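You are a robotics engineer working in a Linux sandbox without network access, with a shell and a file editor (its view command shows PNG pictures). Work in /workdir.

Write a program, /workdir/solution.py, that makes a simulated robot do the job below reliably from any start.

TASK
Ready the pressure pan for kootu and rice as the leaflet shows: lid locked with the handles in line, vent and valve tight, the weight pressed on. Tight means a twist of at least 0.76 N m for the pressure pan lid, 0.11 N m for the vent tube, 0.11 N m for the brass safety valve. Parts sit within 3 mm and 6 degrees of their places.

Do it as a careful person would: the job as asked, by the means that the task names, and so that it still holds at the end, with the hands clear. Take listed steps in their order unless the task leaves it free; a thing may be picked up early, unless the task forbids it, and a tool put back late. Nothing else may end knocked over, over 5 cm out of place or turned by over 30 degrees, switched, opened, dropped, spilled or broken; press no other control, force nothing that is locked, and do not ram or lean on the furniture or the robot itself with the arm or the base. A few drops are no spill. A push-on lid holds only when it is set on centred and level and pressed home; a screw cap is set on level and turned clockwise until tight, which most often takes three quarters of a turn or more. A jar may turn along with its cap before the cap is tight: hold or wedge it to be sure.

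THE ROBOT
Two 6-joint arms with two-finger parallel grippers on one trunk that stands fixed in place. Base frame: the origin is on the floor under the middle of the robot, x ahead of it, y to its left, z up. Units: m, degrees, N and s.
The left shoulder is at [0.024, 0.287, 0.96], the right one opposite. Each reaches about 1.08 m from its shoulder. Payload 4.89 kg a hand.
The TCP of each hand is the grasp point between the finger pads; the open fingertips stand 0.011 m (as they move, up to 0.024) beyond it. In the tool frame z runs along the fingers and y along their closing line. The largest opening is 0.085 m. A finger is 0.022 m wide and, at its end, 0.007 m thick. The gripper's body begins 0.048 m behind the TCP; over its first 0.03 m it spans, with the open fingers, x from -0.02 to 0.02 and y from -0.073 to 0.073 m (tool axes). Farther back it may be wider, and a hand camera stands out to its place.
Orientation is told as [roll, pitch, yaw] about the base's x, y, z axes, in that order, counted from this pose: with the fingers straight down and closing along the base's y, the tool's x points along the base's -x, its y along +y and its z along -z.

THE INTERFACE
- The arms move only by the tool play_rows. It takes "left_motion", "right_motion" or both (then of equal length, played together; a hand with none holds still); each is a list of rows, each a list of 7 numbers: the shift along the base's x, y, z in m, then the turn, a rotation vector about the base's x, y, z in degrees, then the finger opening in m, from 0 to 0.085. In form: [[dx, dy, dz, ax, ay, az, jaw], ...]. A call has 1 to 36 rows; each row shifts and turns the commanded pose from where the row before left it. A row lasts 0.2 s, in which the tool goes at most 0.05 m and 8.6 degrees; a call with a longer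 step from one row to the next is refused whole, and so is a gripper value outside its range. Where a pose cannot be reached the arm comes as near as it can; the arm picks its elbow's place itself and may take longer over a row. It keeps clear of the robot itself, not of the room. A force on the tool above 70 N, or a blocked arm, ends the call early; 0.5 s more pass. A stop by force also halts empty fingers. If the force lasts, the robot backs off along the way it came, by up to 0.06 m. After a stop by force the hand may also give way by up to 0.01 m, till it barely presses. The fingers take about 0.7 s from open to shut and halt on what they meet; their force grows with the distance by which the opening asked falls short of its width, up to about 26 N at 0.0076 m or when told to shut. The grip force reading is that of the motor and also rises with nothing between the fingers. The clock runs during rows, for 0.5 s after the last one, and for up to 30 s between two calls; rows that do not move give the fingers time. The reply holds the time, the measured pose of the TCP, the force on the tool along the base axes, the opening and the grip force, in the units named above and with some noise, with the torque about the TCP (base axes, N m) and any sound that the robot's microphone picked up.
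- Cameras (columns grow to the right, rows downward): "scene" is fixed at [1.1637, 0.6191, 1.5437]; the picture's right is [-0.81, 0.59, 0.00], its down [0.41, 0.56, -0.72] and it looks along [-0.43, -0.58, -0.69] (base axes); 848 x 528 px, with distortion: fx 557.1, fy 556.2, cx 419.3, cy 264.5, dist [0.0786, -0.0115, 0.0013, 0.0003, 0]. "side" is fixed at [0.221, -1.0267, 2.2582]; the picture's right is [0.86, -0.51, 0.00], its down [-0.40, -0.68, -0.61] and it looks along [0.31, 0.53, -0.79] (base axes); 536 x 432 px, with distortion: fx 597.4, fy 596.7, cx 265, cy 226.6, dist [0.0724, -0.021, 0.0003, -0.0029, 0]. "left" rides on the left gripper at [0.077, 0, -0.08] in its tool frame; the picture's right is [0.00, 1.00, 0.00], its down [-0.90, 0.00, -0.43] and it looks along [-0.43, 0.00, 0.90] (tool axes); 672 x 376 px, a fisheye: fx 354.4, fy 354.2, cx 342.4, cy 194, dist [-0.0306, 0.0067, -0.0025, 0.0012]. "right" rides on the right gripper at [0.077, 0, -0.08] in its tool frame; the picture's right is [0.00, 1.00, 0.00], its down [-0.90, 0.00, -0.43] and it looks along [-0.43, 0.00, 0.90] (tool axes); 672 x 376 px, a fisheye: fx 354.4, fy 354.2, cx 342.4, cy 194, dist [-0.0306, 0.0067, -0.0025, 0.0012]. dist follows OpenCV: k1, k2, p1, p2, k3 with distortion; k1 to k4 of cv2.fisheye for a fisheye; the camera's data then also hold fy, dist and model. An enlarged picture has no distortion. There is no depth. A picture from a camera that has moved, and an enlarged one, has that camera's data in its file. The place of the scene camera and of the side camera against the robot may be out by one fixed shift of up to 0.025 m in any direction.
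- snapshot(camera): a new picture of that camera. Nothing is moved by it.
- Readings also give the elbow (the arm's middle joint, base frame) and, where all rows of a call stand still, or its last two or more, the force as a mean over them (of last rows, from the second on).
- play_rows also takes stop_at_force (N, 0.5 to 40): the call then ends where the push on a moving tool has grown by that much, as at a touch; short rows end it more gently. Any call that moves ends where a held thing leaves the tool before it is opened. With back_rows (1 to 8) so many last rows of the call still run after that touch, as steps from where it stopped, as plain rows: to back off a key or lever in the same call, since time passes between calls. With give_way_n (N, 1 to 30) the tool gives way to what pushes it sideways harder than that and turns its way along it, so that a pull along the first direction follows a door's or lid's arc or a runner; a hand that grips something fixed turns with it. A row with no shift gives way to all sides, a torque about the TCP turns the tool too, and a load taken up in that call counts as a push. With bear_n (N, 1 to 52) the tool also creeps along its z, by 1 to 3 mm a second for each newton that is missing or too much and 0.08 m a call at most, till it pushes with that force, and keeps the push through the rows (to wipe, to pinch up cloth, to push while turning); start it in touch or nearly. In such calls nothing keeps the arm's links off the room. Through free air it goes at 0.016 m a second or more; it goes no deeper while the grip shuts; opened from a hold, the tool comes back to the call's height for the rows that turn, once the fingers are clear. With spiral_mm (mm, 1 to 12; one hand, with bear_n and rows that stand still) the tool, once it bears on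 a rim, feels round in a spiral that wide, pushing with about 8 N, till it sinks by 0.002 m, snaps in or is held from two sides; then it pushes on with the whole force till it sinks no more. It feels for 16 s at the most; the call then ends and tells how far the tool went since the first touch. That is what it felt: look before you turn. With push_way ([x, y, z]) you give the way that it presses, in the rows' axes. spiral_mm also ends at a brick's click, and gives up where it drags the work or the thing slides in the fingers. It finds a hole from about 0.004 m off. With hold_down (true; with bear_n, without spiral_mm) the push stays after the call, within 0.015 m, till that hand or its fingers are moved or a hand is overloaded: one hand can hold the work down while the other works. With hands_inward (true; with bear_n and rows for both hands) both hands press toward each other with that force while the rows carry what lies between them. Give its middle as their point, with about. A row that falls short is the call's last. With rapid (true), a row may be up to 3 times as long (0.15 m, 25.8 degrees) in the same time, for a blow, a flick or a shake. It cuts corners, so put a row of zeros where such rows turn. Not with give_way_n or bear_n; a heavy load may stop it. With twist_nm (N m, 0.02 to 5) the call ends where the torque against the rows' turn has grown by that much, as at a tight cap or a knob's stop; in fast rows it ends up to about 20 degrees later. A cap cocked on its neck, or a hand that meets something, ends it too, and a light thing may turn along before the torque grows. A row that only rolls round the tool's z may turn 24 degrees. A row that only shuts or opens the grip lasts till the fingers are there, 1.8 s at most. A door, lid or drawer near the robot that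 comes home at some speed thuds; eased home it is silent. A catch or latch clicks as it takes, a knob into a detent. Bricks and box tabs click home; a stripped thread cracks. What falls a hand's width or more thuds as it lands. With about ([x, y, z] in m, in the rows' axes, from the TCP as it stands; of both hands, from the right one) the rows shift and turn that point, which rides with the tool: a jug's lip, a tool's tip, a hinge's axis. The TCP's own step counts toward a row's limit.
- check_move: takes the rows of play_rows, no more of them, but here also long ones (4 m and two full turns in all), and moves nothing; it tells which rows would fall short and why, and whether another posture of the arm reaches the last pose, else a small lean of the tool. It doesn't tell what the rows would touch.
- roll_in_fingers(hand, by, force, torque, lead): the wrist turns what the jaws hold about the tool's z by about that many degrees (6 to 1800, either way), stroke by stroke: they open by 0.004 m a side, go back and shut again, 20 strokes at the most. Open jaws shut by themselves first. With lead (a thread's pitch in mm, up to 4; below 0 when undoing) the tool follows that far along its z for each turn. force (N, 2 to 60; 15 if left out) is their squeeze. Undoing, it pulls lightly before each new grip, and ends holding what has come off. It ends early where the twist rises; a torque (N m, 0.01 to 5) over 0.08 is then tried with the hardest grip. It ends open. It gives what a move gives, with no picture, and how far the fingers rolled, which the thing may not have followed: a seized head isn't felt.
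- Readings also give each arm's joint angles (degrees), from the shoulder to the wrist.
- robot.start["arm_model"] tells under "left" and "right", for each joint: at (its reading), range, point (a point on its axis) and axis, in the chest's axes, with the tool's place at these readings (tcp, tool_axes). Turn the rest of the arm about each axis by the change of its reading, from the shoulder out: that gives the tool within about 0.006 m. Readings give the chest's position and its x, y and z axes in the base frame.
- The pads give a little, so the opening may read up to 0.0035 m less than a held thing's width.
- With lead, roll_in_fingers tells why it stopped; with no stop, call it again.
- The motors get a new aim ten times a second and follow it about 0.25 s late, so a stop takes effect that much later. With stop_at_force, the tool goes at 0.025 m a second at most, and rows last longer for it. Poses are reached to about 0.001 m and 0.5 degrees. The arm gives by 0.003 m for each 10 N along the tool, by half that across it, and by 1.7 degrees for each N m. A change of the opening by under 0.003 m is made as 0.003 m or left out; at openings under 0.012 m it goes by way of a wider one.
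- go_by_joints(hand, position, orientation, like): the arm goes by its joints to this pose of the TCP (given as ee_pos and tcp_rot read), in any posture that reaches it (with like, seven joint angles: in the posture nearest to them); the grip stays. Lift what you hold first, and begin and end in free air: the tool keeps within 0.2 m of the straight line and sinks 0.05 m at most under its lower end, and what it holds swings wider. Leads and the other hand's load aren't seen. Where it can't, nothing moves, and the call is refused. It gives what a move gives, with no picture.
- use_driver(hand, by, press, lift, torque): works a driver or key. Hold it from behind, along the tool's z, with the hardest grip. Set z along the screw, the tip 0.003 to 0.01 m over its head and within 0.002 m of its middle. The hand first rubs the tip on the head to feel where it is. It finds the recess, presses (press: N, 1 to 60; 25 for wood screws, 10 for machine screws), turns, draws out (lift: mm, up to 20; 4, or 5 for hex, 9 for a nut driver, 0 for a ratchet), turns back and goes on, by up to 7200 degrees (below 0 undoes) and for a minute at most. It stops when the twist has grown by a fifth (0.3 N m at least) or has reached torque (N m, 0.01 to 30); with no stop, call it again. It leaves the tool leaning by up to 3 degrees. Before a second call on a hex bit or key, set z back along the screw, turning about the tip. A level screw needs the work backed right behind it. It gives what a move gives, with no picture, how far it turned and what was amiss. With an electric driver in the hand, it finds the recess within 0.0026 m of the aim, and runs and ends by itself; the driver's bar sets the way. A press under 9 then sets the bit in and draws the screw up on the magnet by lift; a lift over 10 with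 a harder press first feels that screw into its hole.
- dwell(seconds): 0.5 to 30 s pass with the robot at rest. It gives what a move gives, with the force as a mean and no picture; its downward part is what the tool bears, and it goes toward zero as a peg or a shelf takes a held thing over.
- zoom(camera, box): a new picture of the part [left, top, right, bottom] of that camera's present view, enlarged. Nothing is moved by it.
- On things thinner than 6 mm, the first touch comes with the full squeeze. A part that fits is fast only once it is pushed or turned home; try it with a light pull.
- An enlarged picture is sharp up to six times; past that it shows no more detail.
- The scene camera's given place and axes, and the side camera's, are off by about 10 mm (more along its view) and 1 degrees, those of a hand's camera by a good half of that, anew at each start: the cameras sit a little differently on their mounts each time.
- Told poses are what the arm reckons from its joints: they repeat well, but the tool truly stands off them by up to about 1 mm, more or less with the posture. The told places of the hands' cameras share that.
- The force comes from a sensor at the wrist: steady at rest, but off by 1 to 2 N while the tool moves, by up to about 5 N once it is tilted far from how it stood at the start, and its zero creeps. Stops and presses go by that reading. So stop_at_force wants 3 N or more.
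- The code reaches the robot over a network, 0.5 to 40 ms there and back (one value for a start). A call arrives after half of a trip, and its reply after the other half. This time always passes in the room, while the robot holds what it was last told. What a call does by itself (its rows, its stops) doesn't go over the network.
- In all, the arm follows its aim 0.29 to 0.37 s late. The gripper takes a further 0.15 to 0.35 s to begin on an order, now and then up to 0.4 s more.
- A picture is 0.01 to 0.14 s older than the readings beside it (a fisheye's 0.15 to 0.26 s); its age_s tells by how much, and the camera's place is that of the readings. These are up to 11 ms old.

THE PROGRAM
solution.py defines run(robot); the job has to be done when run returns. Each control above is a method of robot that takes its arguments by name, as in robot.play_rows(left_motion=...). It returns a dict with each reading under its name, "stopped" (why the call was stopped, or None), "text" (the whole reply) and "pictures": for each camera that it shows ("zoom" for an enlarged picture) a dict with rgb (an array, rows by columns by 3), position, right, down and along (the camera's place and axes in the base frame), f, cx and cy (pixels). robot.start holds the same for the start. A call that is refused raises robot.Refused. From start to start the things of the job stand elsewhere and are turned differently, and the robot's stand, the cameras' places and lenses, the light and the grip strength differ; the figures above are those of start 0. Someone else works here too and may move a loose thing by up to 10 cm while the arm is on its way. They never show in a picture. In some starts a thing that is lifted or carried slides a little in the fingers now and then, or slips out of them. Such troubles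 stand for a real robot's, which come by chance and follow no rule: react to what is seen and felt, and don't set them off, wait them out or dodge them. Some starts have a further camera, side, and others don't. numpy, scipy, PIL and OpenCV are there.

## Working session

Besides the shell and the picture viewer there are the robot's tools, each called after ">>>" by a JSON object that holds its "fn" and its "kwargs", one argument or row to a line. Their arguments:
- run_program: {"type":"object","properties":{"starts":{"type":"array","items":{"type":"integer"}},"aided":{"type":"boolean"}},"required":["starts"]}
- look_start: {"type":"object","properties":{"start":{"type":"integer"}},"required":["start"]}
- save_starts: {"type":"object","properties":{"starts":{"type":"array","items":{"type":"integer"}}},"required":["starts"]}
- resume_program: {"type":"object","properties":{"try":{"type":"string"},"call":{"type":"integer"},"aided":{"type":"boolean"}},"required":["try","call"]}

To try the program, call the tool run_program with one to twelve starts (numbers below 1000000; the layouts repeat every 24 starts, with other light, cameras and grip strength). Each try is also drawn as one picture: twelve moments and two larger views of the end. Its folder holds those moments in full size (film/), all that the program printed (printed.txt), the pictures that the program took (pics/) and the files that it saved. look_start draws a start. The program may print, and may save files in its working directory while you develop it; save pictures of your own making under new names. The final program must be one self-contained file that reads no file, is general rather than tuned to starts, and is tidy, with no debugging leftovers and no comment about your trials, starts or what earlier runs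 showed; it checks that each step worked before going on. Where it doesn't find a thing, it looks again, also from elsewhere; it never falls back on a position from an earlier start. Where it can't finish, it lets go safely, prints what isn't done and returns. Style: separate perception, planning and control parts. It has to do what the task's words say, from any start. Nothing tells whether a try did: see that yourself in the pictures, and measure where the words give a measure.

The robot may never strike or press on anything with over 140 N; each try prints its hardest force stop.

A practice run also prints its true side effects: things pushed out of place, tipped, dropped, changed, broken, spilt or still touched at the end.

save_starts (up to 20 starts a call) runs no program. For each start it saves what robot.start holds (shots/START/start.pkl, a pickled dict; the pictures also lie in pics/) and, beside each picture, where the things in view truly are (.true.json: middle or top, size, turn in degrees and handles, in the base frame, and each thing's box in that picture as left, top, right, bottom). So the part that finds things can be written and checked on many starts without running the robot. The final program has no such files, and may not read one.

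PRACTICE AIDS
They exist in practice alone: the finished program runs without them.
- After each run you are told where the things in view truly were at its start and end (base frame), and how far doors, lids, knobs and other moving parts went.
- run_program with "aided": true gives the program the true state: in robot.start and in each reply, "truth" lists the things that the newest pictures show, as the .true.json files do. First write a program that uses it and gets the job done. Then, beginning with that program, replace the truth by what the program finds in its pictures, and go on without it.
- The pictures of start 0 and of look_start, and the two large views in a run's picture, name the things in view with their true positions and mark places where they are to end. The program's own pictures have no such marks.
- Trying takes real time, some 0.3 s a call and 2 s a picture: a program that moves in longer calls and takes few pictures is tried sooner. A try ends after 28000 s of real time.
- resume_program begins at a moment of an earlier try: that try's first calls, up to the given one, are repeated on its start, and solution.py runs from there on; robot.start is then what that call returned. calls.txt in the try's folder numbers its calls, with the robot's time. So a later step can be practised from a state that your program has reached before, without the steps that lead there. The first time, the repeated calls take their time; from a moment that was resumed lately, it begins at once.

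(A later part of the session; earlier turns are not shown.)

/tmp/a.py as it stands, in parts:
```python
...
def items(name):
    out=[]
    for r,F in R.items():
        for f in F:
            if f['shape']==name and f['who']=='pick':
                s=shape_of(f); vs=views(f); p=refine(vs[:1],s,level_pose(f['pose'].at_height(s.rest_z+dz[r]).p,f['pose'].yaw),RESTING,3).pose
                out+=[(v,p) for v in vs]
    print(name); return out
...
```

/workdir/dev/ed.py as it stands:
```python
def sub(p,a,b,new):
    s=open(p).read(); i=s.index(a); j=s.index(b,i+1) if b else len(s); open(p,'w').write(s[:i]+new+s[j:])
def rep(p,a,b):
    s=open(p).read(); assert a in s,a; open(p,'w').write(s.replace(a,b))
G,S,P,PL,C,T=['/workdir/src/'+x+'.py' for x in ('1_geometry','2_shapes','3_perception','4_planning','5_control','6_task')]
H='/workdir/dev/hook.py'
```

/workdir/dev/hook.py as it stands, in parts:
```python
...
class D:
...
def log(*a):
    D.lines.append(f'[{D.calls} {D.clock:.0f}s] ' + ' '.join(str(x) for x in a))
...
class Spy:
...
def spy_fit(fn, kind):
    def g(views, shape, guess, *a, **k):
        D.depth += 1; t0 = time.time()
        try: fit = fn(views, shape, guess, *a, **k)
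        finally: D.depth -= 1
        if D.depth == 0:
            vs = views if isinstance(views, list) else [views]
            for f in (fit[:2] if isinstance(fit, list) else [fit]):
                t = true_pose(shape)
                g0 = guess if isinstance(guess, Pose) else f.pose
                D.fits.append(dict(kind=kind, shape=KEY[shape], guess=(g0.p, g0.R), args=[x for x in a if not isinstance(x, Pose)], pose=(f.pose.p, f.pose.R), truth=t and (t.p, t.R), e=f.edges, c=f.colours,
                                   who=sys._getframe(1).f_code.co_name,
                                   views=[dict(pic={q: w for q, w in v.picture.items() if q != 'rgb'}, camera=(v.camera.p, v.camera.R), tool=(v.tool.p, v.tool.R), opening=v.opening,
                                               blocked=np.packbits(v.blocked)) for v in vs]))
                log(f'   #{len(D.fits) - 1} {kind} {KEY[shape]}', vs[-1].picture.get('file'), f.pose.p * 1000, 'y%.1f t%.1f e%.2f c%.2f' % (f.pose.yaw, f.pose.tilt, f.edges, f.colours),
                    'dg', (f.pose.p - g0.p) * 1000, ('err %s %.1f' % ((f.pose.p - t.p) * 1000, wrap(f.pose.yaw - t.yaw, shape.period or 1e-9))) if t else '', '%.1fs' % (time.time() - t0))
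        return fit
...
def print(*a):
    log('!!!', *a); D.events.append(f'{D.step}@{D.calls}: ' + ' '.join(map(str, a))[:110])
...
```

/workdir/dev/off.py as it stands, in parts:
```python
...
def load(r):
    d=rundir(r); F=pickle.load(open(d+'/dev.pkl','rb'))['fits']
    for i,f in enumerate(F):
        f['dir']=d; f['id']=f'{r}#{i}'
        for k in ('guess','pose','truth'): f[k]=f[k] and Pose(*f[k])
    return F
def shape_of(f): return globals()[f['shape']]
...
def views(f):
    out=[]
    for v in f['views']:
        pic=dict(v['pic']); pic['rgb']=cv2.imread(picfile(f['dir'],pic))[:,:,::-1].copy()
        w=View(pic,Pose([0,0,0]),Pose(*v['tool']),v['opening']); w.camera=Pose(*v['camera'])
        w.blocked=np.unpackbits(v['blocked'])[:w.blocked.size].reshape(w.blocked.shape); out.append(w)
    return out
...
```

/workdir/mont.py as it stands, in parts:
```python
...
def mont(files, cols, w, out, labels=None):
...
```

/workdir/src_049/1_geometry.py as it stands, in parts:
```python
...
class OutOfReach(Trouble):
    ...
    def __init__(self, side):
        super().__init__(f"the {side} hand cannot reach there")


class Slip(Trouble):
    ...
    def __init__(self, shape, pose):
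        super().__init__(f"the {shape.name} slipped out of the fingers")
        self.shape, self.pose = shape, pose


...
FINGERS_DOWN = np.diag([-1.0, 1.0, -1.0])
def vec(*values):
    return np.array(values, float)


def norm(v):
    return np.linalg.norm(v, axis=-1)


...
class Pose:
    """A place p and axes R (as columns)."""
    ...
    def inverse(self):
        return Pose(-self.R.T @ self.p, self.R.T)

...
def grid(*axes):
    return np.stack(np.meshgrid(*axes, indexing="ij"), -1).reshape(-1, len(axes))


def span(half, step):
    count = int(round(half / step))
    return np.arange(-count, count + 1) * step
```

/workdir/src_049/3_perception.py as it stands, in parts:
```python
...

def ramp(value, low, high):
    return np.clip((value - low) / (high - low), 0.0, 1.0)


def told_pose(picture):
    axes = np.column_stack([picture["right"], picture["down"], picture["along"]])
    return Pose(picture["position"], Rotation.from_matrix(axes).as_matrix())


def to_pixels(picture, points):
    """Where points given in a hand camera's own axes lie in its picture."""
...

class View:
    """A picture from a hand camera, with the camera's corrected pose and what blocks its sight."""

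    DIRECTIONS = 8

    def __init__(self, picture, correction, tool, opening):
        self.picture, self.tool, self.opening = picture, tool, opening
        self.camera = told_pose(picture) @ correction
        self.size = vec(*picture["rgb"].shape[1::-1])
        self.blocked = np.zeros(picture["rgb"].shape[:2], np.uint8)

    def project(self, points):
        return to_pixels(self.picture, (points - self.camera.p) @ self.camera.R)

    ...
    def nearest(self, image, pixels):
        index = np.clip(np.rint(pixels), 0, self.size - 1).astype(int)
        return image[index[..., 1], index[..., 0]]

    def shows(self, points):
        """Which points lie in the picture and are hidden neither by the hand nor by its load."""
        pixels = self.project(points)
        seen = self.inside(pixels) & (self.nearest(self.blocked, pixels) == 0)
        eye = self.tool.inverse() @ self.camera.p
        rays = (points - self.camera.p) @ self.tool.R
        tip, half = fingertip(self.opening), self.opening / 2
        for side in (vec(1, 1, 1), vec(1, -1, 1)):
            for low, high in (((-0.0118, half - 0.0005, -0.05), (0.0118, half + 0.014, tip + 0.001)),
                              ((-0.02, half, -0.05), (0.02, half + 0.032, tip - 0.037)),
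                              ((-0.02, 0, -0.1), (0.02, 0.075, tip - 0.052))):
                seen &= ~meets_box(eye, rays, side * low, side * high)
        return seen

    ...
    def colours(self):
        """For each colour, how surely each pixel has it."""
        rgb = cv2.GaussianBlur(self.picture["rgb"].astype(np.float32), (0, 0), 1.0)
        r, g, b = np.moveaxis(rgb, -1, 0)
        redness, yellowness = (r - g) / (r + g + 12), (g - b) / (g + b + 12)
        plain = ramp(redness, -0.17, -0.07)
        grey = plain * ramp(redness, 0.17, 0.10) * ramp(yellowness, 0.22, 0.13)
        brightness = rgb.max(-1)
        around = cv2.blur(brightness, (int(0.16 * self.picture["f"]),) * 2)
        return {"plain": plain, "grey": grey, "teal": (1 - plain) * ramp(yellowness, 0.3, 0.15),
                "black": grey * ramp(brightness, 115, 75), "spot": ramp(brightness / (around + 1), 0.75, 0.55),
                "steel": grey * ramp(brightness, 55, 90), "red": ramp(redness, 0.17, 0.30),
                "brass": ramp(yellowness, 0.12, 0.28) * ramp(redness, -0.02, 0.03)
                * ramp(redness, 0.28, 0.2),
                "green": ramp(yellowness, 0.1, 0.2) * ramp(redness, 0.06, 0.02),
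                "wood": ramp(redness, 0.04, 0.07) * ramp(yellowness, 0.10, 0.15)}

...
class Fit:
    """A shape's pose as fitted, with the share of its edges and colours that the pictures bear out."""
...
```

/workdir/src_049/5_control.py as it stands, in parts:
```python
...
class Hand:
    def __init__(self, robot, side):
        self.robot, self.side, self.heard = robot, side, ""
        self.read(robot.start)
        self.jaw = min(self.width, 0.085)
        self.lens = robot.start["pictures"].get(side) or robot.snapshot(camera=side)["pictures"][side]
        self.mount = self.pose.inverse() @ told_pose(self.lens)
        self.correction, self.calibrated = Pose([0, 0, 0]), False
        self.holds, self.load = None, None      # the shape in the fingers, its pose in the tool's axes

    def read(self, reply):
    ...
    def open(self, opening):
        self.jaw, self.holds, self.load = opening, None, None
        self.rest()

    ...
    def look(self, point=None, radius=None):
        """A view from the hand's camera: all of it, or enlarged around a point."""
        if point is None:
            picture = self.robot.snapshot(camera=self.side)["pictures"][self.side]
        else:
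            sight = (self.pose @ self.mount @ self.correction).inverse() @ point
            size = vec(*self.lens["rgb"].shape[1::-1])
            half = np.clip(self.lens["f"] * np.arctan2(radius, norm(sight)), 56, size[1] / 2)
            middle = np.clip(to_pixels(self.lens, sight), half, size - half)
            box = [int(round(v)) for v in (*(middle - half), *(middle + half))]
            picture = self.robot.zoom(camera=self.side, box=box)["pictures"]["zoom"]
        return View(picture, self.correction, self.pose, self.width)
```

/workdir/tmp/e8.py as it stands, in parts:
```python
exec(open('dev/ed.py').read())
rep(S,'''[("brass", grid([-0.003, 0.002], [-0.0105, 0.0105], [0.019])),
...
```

View /workdir/tmp/a.png

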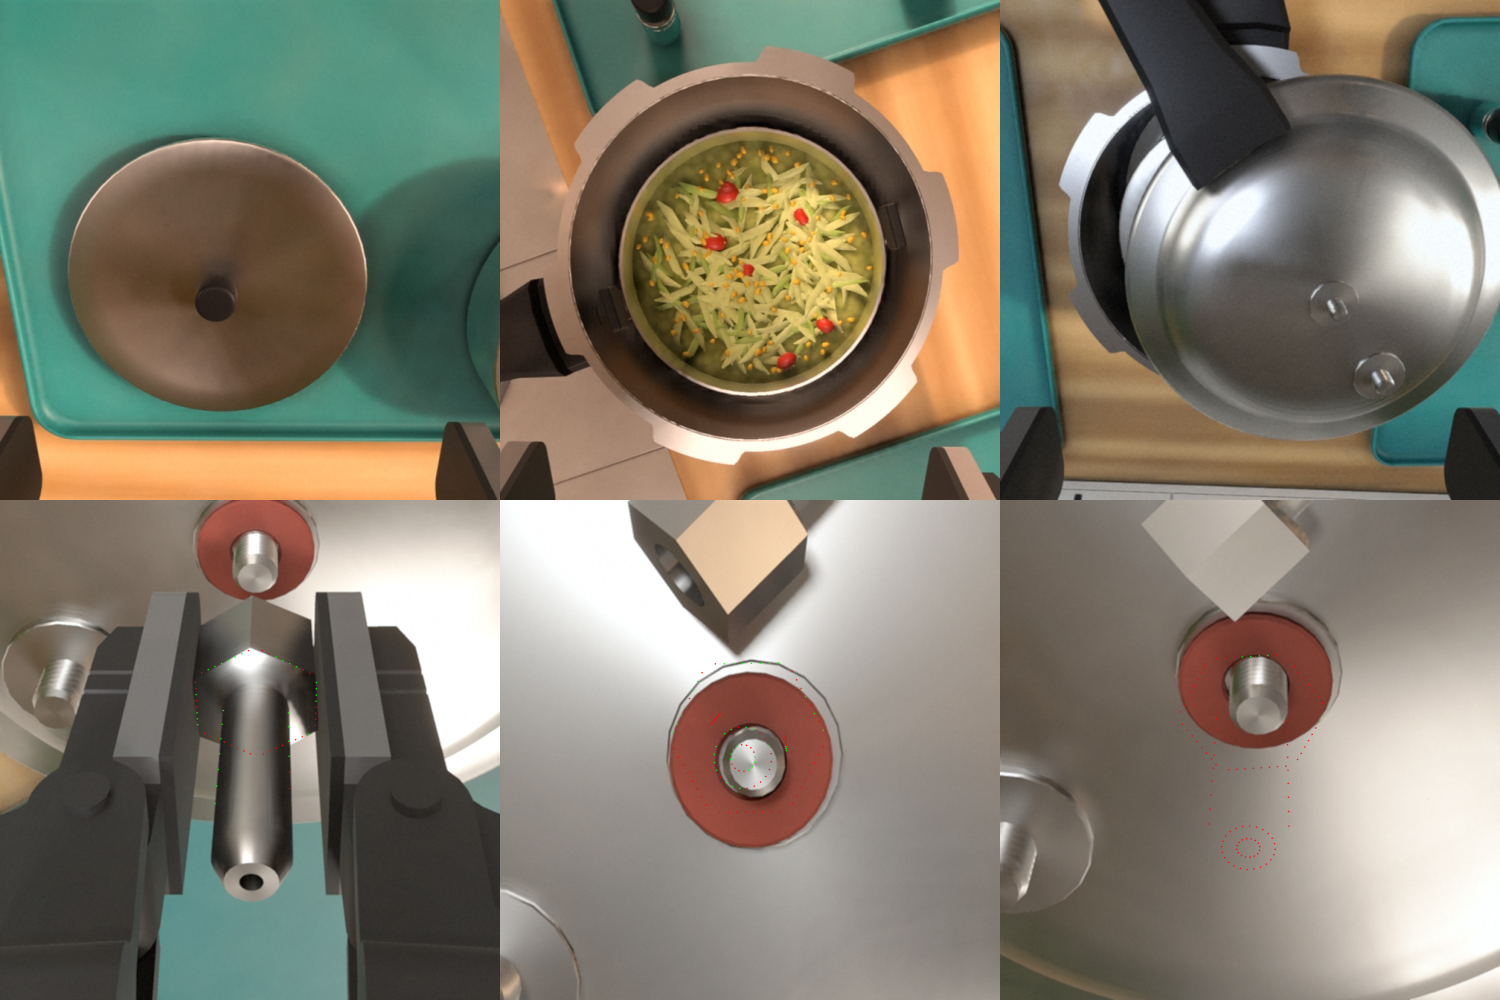

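```bash
cd /workdir && cat > tmp/slips.py <<'E'
import glob,re,pickle,numpy as np,collections
seen=set(); rows=[]; H=collections.defaultdict(list)
for d in sorted(glob.glob('runs/0[2-9]*')):
    if d[5:8] in('020','021','022','023'): continue
    try: L=open(d+'/log.txt').read().split('\n'); D=pickle.load(open(d+'/dev.pkl','rb'))
    except: continue
    step=0; pos=lambda l: np.array(re.search(r'\[ *([-\d.]+) +([-\d.]+) +([-\d.]+) *\]',l).groups(),float)
    for i,l in enumerate(L):
        m=re.search(r'STEP (\d+)',l)
        if m: step=int(m[1])
        if 'shut<grasp' in l: g=pos(l); t0=int(re.search(r'(\d+)s\]',l)[1])
        if 'slipped out' in l and 'Stopped' not in l:
            p=pos(L[i-1]); k={k[1]:v[1] for k,v in D['states'][step][1][0]['known'][1]}
            rows.append((l.split('the ')[1].split(' slip')[0][:7],int(np.hypot(*(p-g)[:2])),int(p[2]-g[2]),int(np.hypot(*(p[:2]-k['PAN'][:2]*1e3)))))
    if int(d[5:8])>=41:
        for f in D['fits']:
            if f['kind']=='held_pose': H[f['shape']].append((round(f['e'],2),round(np.linalg.norm(f['pose'][0]-f['guess'][0])*1e3,1)))
print(' | '.join('%s d%d h%d pan%d'%r for r in sorted(rows,key=lambda r:r[1])))
for k,v in H.items(): print(k,len(v),'med',np.median(v,0),[(float(a),float(b)) for a,b in sorted(v)[:5]],'far',[(float(a),float(b)) for a,b in sorted(v,key=lambda x:-x[1])[:3]])
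E
python3 tmp/slips.py; ls shots | tr '\n' ' '
```

```text
trivet d0 h25 pan201 | lid d0 h117 pan431 | lid d0 h114 pan410 | weight d0 h24 pan162 | cabbage d0 h25 pan304 | cover d0 h24 pan419 | trivet d0 h132 pan174 | weight d0 h25 pan169 | cover d0 h24 pan454 | cabbage d0 h147 pan310 | cabbage d0 h132 pan314 | lid d0 h108 pan409 | cabbage d0 h25 pan373 | lid d0 h101 pan405 | lid d0 h108 pan408 | safety  d0 h165 pan231 | safety  d0 h189 pan369 | cabbage d0 h146 pan377 | cabbage d0 h140 pan362 | lid d1 h126 pan438 | lid d1 h131 pan398 | lid d1 h134 pan407 | rice pa d3 h155 pan521 | cabbage d3 h156 pan355 | cabbage d3 h123 pan351 | rice pa d4 h156 pan485 | trivet d6 h140 pan186 | lid d12 h133 pan411 | cover d14 h126 pan395 | trivet d26 h139 pan153 | cabbage d38 h157 pan332 | cover d43 h126 pan392 | lid d43 h133 pan341 | cabbage d188 h155 pan134 | lid d385 h134 pan27 | lid d391 h116 pan25 | lid d397 h124 pan25
TRIVET 37 med [0.64 1.2 ] [(0.44, 10.9), (0.52, 6.9), (0.54, 1.6), (0.55, 1.5), (0.55, 7.9)] far [(0.44, 10.9), (0.55, 8.8), (0.55, 7.9)]
RICE 36 med [0.72 1.8 ] [(0.63, 1.5), (0.67, 1.7), (0.67, 2.3), (0.67, 2.7), (0.67, 4.2)] far [(0.79, 7.9), (0.67, 4.2), (0.7, 3.2)]
CABBAGE 38 med [0.725 2.45 ] [(0.54, 2.2), (0.58, 21.9), (0.6, 4.7), (0.63, 1.5), (0.63, 4.1)] far [(0.58, 21.9), (0.91, 7.4), (0.69, 5.8)]
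COVER 35 med [0.87 0.6 ] [(0.81, 0.6), (0.81, 0.9), (0.83, 0.6), (0.84, 0.5), (0.85, 0.6)] far [(0.87, 1.0), (0.94, 1.0), (0.92, 1.0)]
LID 35 med [0.59 1.2 ] [(0.4, 3.4), (0.48, 1.6), (0.51, 1.2), (0.52, 1.6), (0.52, 1.6)] far [(0.63, 5.7), (0.4, 3.4), (0.61, 2.9)]
RED_WASHER 34 med [0.975 0.4  ] [(0.75, 0.5), (0.92, 0.6), (0.93, 0.5), (0.94, 0.4), (0.95, 0.0)] far [(0.97, 2.6), (0.96, 2.5), (0.98, 2.2)]
VENT 36 med [0.78 0.4 ] [(0.48, 2.1), (0.52, 1.7), (0.62, 1.8), (0.64, 0.6), (0.65, 0.3)] far [(0.79, 5.0), (0.77, 2.1), (0.48, 2.1)]
BLACK_WASHER 34 med [0.98 0.3 ] [(0.88, 0.4), (0.94, 0.4), (0.95, 0.2), (0.96, 0.5), (0.97, 0.1)] far [(0.98, 0.7), (0.98, 0.7), (0.96, 0.5)]
VALVE 35 med [0.72 0.4 ] [(0.58, 1.2), (0.64, 0.7), (0.65, 0.4), (0.65, 1.0), (0.66, 0.2)] far [(0.79, 6.1), (0.77, 3.9), (0.8, 3.6)]
WEIGHT 34 med [0.665 0.4  ] [(0.53, 0.3), (0.63, 0.1), (0.63, 0.2), (0.63, 0.5), (0.63, 0.7)] far [(0.72, 2.6), (0.7, 0.9), (0.63, 0.7)]
0 1 10 11 12 13 14 15 16 17 18 19 2 20 21 22 23 24 25 26 27 28 29 3 30 31 32 33 34 35 36 37 38 39 4 5 6 7 8 9 
```

>>> {"fn": "save_starts", "kwargs": {
  "starts": [506,512,504,1003,1004,1005,1006,1007,1008,1009,1010,1011,1012,1013,1014,1015,1016,1017,1018,1019]
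}}

```text
shots/506: start.pkl, pics/000_scene.true.json, pics/000_right.true.json, pics/000_left.true.json, pics/000_side.true.json
shots/512: start.pkl, pics/000_scene.true.json, pics/000_right.true.json, pics/000_left.true.json, pics/000_side.true.json
shots/504: start.pkl, pics/000_scene.true.json, pics/000_right.true.json, pics/000_left.true.json, pics/000_side.true.json
shots/1003: start.pkl, pics/000_scene.true.json, pics/000_right.true.json, pics/000_left.true.json, pics/000_side.true.json
shots/1004: start.pkl, pics/000_scene.true.json, pics/000_right.true.json, pics/000_left.true.json, pics/000_side.true.json
shots/1005: start.pkl, pics/000_scene.true.json, pics/000_right.true.json, pics/000_left.true.json, pics/000_side.true.json
shots/1006: start.pkl, pics/000_scene.true.json, pics/000_right.true.json, pics/000_left.true.json, pics/000_side.true.json
shots/1007: start.pkl, pics/000_scene.true.json, pics/000_right.true.json, pics/000_left.true.json, pics/000_side.true.json
shots/1008: start.pkl, pics/000_scene.true.json, pics/000_right.true.json, pics/000_left.true.json, pics/000_side.true.json
shots/1009: start.pkl, pics/000_scene.true.json, pics/000_right.true.json, pics/000_left.true.json, pics/000_side.true.json
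shots/1010: start.pkl, pics/000_scene.true.json, pics/000_right.true.json, pics/000_left.true.json, pics/000_side.true.json
shots/1011: start.pkl, pics/000_scene.true.json, pics/000_right.true.json, pics/000_left.true.json, pics/000_side.true.json
shots/1012: start.pkl, pics/000_scene.true.json, pics/000_right.true.json, pics/000_left.true.json, pics/000_side.true.json
shots/1013: start.pkl, pics/000_scene.true.json, pics/000_right.true.json, pics/000_left.true.json, pics/000_side.true.json
shots/1014: start.pkl, pics/000_scene.true.json, pics/000_right.true.json, pics/000_left.true.json, pics/000_side.true.json
shots/1015: start.pkl, pics/000_scene.true.json, pics/000_right.true.json, pics/000_left.true.json, pics/000_side.true.json
shots/1016: start.pkl, pics/000_scene.true.json, pics/000_right.true.json, pics/000_left.true.json, pics/000_side.true.json
shots/1017: start.pkl, pics/000_scene.true.json, pics/000_right.true.json, pics/000_left.true.json, pics/000_side.true.json
shots/1018: start.pkl, pics/000_scene.true.json, pics/000_right.true.json, pics/000_left.true.json, pics/000_side.true.json
shots/1019: start.pkl, pics/000_scene.true.json, pics/000_right.true.json, pics/000_left.true.json, pics/000_side.true.json
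```

```bash
cd /workdir; ls shots/506 shots/506/pics; head -c 900 shots/506/pics/000_right.true.json; cat mont.py
```

```text
shots/506:
pics
start.pkl

shots/506/pics:
000_left.json
000_left.png
000_left.true.json
000_right.json
000_right.png
000_right.true.json
000_scene.json
000_scene.png
000_scene.true.json
000_side.json
000_side.png
000_side.true.json
{"time_s": 0.0, "things": [{"name": "pressure pan", "centre": [0.85, -0.104, 0.796], "size": [0.327, 0.189, 0.112], "yaw": 179.0, "tilt": 0, "foot_top_z": [0.74, 0.852], "box": [438, 251, 576, 406]}, {"name": "lifting trivet", "centre": [0.763, -0.316, 0.794], "size": [0.158, 0.158, 0.1], "yaw": -90.0, "tilt": 0, "foot_top_z": [0.744, 0.844], "box": [317, 217, 451, 326]}, {"name": "rice pan", "centre": [0.753, -0.514, 0.766], "size": [0.132, 0.132, 0.044], "yaw": -90.0, "tilt": 0, "foot_top_z": [0.744, 0.788], "box": [177, 216, 281, 315]}, {"name": "cabbage pan", "centre": [0.936, -0.334, 0.766], "size": [0.132, 0.132, 0.044], "yaw": -90.0, "tilt": 0, "foot_top_z": [0.744, 0.788], "box": [317, 322, 405, 390]}, {"name": "flat pan cover", "centre": [0.926, -0.514, 0.755], "size": [0.134, 0.134, 0.023], "yaw": -90.0, "tilt": 0, "foot_top_z": [0.744, 0.767], "box": [212, 312, 292, 368]}, {"nimport sys, cv2, numpy as np
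def mont(files, cols, w, out, labels=None):
    ims=[]
    for i,f in enumerate(files):
        im=cv2.imread(f) if isinstance(f,str) else f
        im=cv2.resize(im,(w,int(im.shape[0]*w/im.shape[1])),interpolation=cv2.INTER_AREA if im.shape[1]>w else cv2.INTER_CUBIC)
        if labels: cv2.putText(im,str(labels[i]),(4,16),0,0.55,(0,0,255),2)
        ims.append(im)
    h=max(i.shape[0] for i in ims)
    rows=(len(ims)+cols-1)//cols
    M=np.zeros((rows*h,cols*w,3),np.uint8)
    for i,im in enumerate(ims):
        M[(i//cols)*h:(i//cols)*h+im.shape[0],(i%cols)*w:(i%cols+1)*w]=im
    cv2.imwrite(out,M)
if __name__=='__main__':
    mont(sys.argv[4:],int(sys.argv[2]),int(sys.argv[3]),sys.argv[1],[f.split('/')[-1] for f in sys.argv[4:]])
```

```bash
cd /workdir && cat > tmp/wb.py <<'E'
import sys; sys.path.insert(0,'dev')
from off import *
def start(n):
    s=pickle.load(open(f'shots/{n}/start.pkl','rb')); out={}
    for side in ('left','right'):
        R=Rotation.from_euler('xyz',s[side+'_tcp_rot'],degrees=True).as_matrix()@FINGERS_DOWN
        out[side]=(s['pictures'][side],Pose(s[side+'_ee_pos'],R))
    T={}
    for f in glob.glob(f'shots/{n}/pics/*.true.json'):
        for t in json.load(open(f))['things']: T[t['name']]=t
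    return out,T
N=sorted(int(x.split('/')[-1]) for x in glob.glob('shots/*'))
if __name__=='__main__':
    ims=[];L=[]
    for n in (506,512,504,1003,1004,1005,1006,1007):
        o,T=start(n)
        for side in o: ims.append(o[side][0]['rgb'][:,:,::-1].copy()); L.append(f'{n}{side[0]}')
    mont(ims,4,400,'tmp/a.png',L)
E
python3 tmp/wb.py
```

```text
(no output)
```

View /workdir/tmp/a.png

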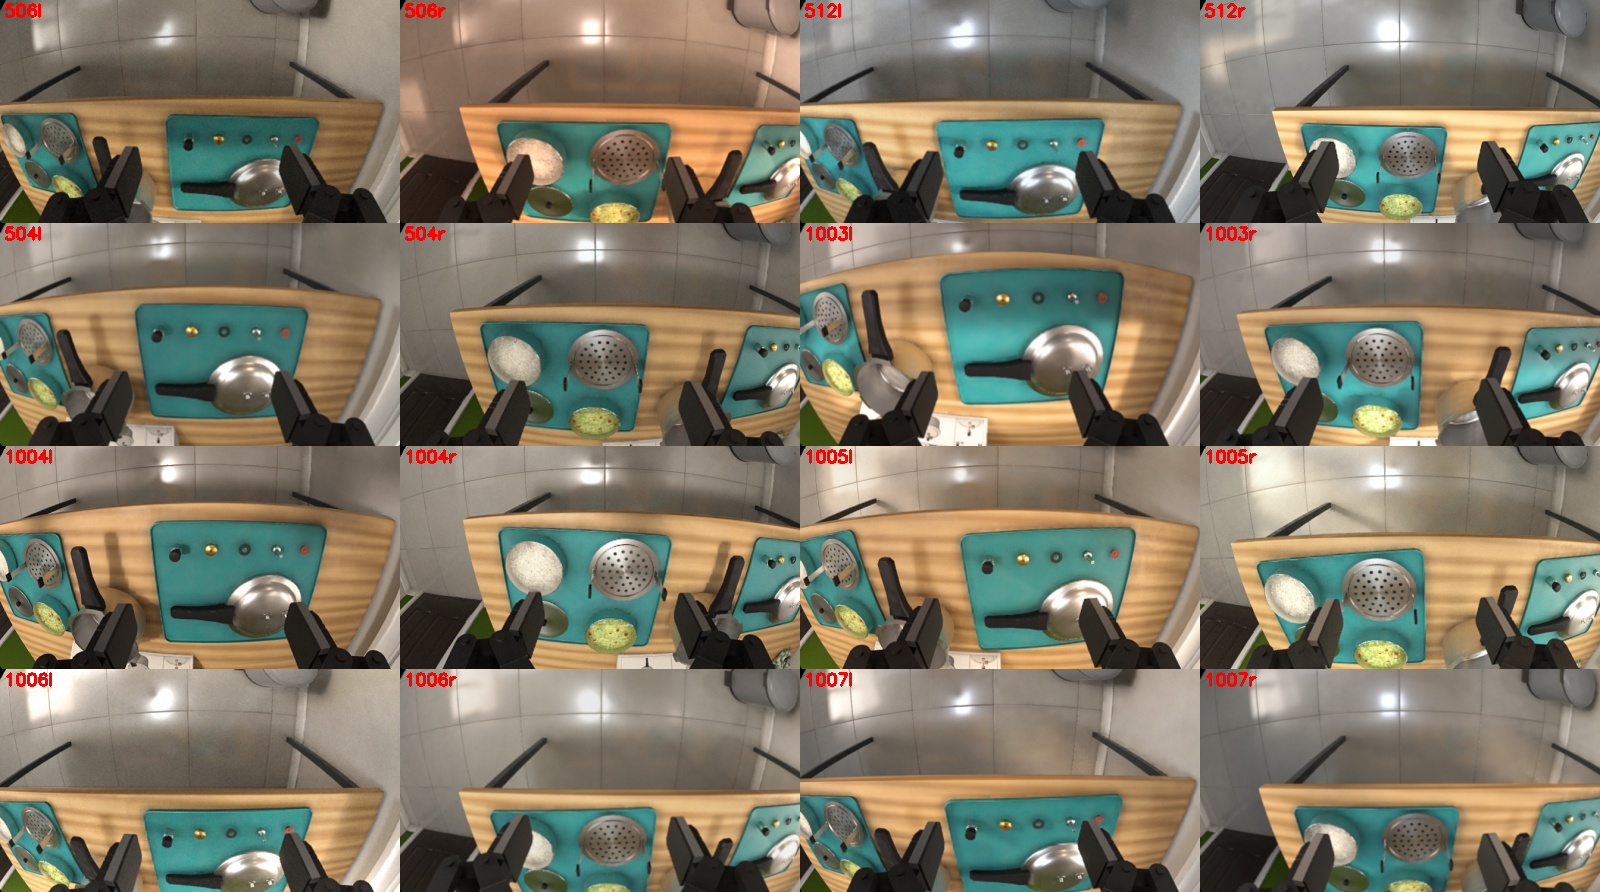

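```bash
cd /workdir && cat > tmp/wb2.py <<'E'
import sys; sys.path.insert(0,'tmp')
from wb import *
def chroma(px): px=np.log(px.reshape(-1,3)+4.0); return np.median(px[:,[0,2]]-px[:,[1]],0)
R=[];ids=[]
for n in N:
    o,T=start(n)
    for side,(pic,tool) in o.items():
        v=View(pic,Pose([0,0,0]),tool,.085); rgb=cv2.GaussianBlur(pic['rgb'].astype(np.float32),(0,0),1.5)
        pads=tool@grid(span(.008,.002),[-.043,.043],np.arange(-.02,.006,.002))
        at=lambda P: v.nearest(rgb,v.project(P))
        row=[chroma(at(pads)),chroma(rgb),chroma(rgb[v.colours['teal']>.8])]
        for k in ('rice pan','cabbage pan'):
            P=vec(*T[k]['centre'][:2],.775)+grid(span(.025,.003),span(.025,.003),[0]); P=P[v.shows(P)]
            row.append(chroma(at(P)) if len(P)>200 and side=='right' else vec(np.nan,np.nan))
        R.append(np.concatenate(row)); ids.append(f'{n}{side[0]}')
R=np.array(R); print('pads, median, tray, rice, cabbage'); print('med',np.nanmedian(R,0)); print('sd',np.nanstd(R,0).round(3).tolist())
for i in list(np.argsort(R[:,2])[[0,1,-3,-2,-1]])+list(np.argsort(R[:,3])[[0,1,-2,-1]]): print(ids[i],R[i])
for a in (0,2,4): print(a,[np.nanstd(R[:,b:b+2]-R[:,a:a+2],0).round(3).tolist() for b in (4,6,8)])
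for r in ('506','512','504'):
  for side in ('right','left'):
    print(r,side,[chroma(cv2.imread(f)[:,:,::-1].astype(float)).round(2).tolist() for f in sorted(glob.glob(f'tmp/keep/050_start{r}/*_{side}.png'))[:9]])
E
python3 tmp/wb2.py
```

```text
pads, median, tray, rice, cabbage
med [ 0.07 -0.12  0.06 -0.09 -0.66 -0.03  0.03 -0.09 -0.02 -0.5 ]
sd [0.042, 0.044, 0.031, 0.036, 0.056, 0.034, 0.027, 0.035, 0.03, 0.052]
26l [-0.    0.02 -0.01  0.01 -0.76  0.06   nan   nan   nan   nan]
13l [-0.02 -0.03  0.   -0.04 -0.79  0.     nan   nan   nan   nan]
16l [ 0.13 -0.12  0.12 -0.11 -0.58 -0.06   nan   nan   nan   nan]
1017r [ 0.19 -0.21  0.14 -0.15 -0.59 -0.09  0.13 -0.16  0.06 -0.58]
506r [ 0.24 -0.23  0.21 -0.18 -0.54 -0.12   nan   nan  0.12 -0.62]
506r [ 0.24 -0.23  0.21 -0.18 -0.54 -0.12   nan   nan  0.12 -0.62]
1012r [ 0.11 -0.22  0.1  -0.16 -0.59 -0.08  0.08 -0.17  0.   -0.58]
22r [ 0.09 -0.08  0.06 -0.01 -0.67  0.03   nan   nan   nan   nan]
26l [-0.    0.02 -0.01  0.01 -0.76  0.06   nan   nan   nan   nan]
0 [[0.046, 0.028], [0.032, 0.037], [0.024, 0.047]]
2 [[0.047, 0.011], [0.022, 0.026], [0.01, 0.033]]
4 [[0.0, 0.0], [0.051, 0.029], [0.038, 0.036]]
506 right [[0.21, -0.18], [0.22, -0.19], [0.22, -0.19], [0.15, -0.36], [0.21, -0.18], [0.21, -0.18], [0.22, -0.21], [0.23, -0.22], [0.22, -0.18]]
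506 left [[0.08, -0.12]]
512 right [[0.02, -0.05], [0.02, -0.06], [0.02, -0.06], [0.03, -0.08], [0.02, -0.07], [0.03, -0.07], [0.0, -0.25], [0.0, -0.06], [0.03, -0.07]]
512 left [[0.01, -0.03], [0.01, -0.03], [-0.01, -0.03]]
504 right [[0.07, -0.11], [0.07, -0.11], [0.07, -0.13], [0.07, -0.11], [0.07, -0.13], [0.07, -0.12], [0.07, -0.12], [0.03, -0.32], [0.05, -0.1]]
504 left [[0.07, -0.09], [0.07, -0.09], [0.06, -0.1], [0.06, -0.09], [0.06, -0.09], [0.06, -0.09], [0.06, -0.09], [0.06, -0.09], [0.07, -0.1]]
```

```bash
cd /workdir && cat > tmp/e9.py <<'E'
exec(open('dev/ed.py').read())
rep(P,'''class View:
    """A picture from a hand camera, with the camera's corrected pose and what blocks its sight."""
''','''def white_balance(picture, tool, opening):
    """The gains that undo a hand camera's colour cast, from all that looks as grey as its finger pads."""
    rgb = np.log(cv2.GaussianBlur(picture["rgb"].astype(np.float32), (0, 0), 1.5) + 4)
    tint = rgb - rgb[..., 1:2]
    pads = tool @ grid(span(0.008, 0.002), [-opening / 2, opening / 2], np.arange(-0.02, 0.006, 0.002))
    pixels = to_pixels(picture, told_pose(picture).inverse() @ pads)
    column, row = np.clip(pixels, 0, vec(*rgb.shape[1::-1]) - 1).astype(int).T
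    unlike = norm(tint - np.median(tint[row, column], 0))
    grey = np.median(tint[unlike <= max(0.13, np.percentile(unlike, 20))], 0)
    return np.exp(USUAL_TINT - grey).astype(np.float32)


class View:
    """A picture from a hand camera, with the camera's corrected pose and what blocks its sight."""
''')
rep(P,'def ramp(value','''USUAL_TINT = vec(0.055, 0, -0.085)      # of grey under the room's warm light: log of r, g, b over g


def ramp(value''')
rep(P,'''    def __init__(self, picture, correction, tool, opening):
        self.picture, self.tool, self.opening = picture, tool, opening''','''    def __init__(self, picture, correction, tool, opening, gains=1):
        self.picture, self.tool, self.opening, self.gains = picture, tool, opening, gains''')
rep(P,'''(0, 0), 1.0)
        r, g, b''','''(0, 0), 1.0) * self.gains
        r, g, b''')
rep(P,'''                              ((-0.02, 0, -0.1), (0.02, 0.075, tip - 0.052))):''','''                              ((-0.02, min(half, 0.006), -0.1), (0.02, 0.075, tip - 0.052)),
                              ((-0.02, 0, -0.1), (0.02, 0.075, -0.042))):''')
rep(C,'''        self.correction, self.calibrated''','''        self.gains = white_balance(self.lens, self.pose, self.width)
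        self.correction, self.calibrated''')
rep(C,'View(picture, self.correction, self.pose, self.width)','View(picture, self.correction, self.pose, self.width, self.gains)')
rep(H,'opening=v.opening,','opening=v.opening, gains=v.gains,')
rep('/workdir/dev/off.py',"v['opening']);","v['opening'],v.get('gains',1));")
E
python3 tmp/e9.py; cat > tmp/wb3.py <<'E'
import sys; sys.path.insert(0,'tmp')
from wb import *
G={(n,s):white_balance(p,t,.085) for n in N for s,(p,t) in start(n)[0].items()}
A=np.array(list(G.values())); print(np.median(A,0),A.min(0),A.max(0),G[506,'right'])
seen=Counter()
for f in load('50.506'):
    if f['e']>.6 and seen[f['shape'],f['who']]<2:
        seen[f['shape'],f['who']]+=1; V=views(f)
        for v in V: v.gains=G[506,'right']
        print(f['shape'],f['who'],'%.2f->%.2f'%(f['c'],Fit(shape_of(f),f['pose'],V).colours),end=' | ')
E
python3 tmp/wb3.py; cat dev/held.py; ls runs/050_start505/pics | wc -l
```

```text
[1. 1. 1.] [0.85 1.   0.9 ] [1.07 1.   1.1 ] [0.85 1.   1.1 ]
TRIVET sightings 0.93->0.93 | RICE sightings 0.90->0.93 | CABBAGE sightings 0.09->0.91 | COVER sightings 0.48->0.48 | PAN sightings 0.73->0.94 | TRIVET look_closely 0.89->0.89 | TRIVET get_ready 0.72->0.89 | TRIVET get_ready 0.80->0.93 | PAN look_closely 0.49->0.49 | PAN find_pan 0.49->0.49 | PAN look_closely 0.49->0.49 | PAN find_pan 0.49->0.49 | TRIVET look_closely 0.65->0.89 | TRIVET pick 0.76->0.89 | TRIVET pick 0.66->0.89 | PAN see_pan 0.79->0.90 | TRIVET is_in_pan 0.82->0.93 | RICE look_closely 0.78->0.93 | RICE pick 0.83->0.93 | RICE pick 0.84->0.93 | RICE see_load 0.63->0.92 | PAN see_pan 0.47->0.47 | RICE is_in_pan 0.62->0.89 | TRIVET_TOPS is_in_pan 0.86->0.95 | CABBAGE sightings 0.06->0.88 | CABBAGE look_closely 0.15->0.91 | CABBAGE look_closely 0.13->0.91 | CABBAGE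 pick 0.06->0.83 | CABBAGE is_in_pan 0.11->0.83 | CABBAGE is_in_pan 0.09->0.84 | import sys; sys.path.insert(0,'/workdir/dev')
from off import *
for r in sys.argv[1:]:
    for f in load(r):
        if f['kind']!='held_pose': continue
        s=shape_of(f); v=views(f)[0]; t=time.time()
        g=held_pose(v,s,f['guess'],v.tool@GRIPS[s].pinch,GRIPS[s].sag); mid=vec(0,0,s.height/2)
        print(f['id'],f['shape'],'e %.2f>%.2f t%.1f'%(f['e'],g.edges,g.pose.tilt),'dg',np.round((g.pose.p-f['guess'].p)@v.tool.R*1e3,1),'err',f['truth'] and np.round((g.pose@mid-f['truth']@mid)*1e3,1),'%.1fs'%(time.time()-t))
186
```

```bash
cd /workdir && ls && wc -l src/*.py && cat build.py && ls runs | tail -20
```

```text
build.py
dev
last.sh
lg.sh
mont.py
pics
runs
shots
solution.py
src
src_017
src_024
src_030
src_039
src_043
src_049
start0
tmp
  144 src/1_geometry.py
  239 src/2_shapes.py
  413 src/3_perception.py
  250 src/4_planning.py
  143 src/5_control.py
  718 src/6_task.py
 1907 total
#!/usr/bin/env python3
"""build.py [final] [stop=N] [tries=N] [resume=RUN:STEP]"""
import sys,glob,pickle,base64
o=dict(a.split('=') if '=' in a else (a,1) for a in sys.argv[1:])
s=''.join(open(f).read().rstrip('\n')+'\n\n\n' for f in sorted(glob.glob('/workdir/src/*.py'))).rstrip('\n')+'\n'
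if 'final' not in o:
    res=None
    if 'resume' in o:
        r,k=o['resume'].split(':'); a,_,b=r.partition('.'); d=sorted(glob.glob(f'/workdir/runs/{int(a):03d}_start{b or "*"}'))[0]
        c,st=pickle.load(open(d+'/dev.pkl','rb'))['states'][int(k)]; res=(int(o.get('from',k)),base64.b64encode(pickle.dumps(st)).decode(),c); print('resume',d.split('/')[-1],'call',c)
    s+=f"\nSPIED=[n for n in ('locate','refine','candidates','held_pose','resting_pose') if n in globals()]; STOP={o.get('stop',99)}; TRIES={o.get('tries',0)}; RESUME={res!r}\n"+open('/workdir/dev/hook.py').read()
    if 'inject' in o: s+=open('/workdir/dev/%s.py'%('inject' if o['inject']==1 else o['inject'])).read()
open('/workdir/solution.py','w').write(s); compile(s,'s','exec')
043_start430
043_start431
044_start430
045_start430
046_start426
047_start426
048_start430
049_start430
050_start504
050_start505
050_start506
050_start507
050_start508
050_start509
050_start510
050_start511
050_start512
050_start513
050_start514
050_start515
```

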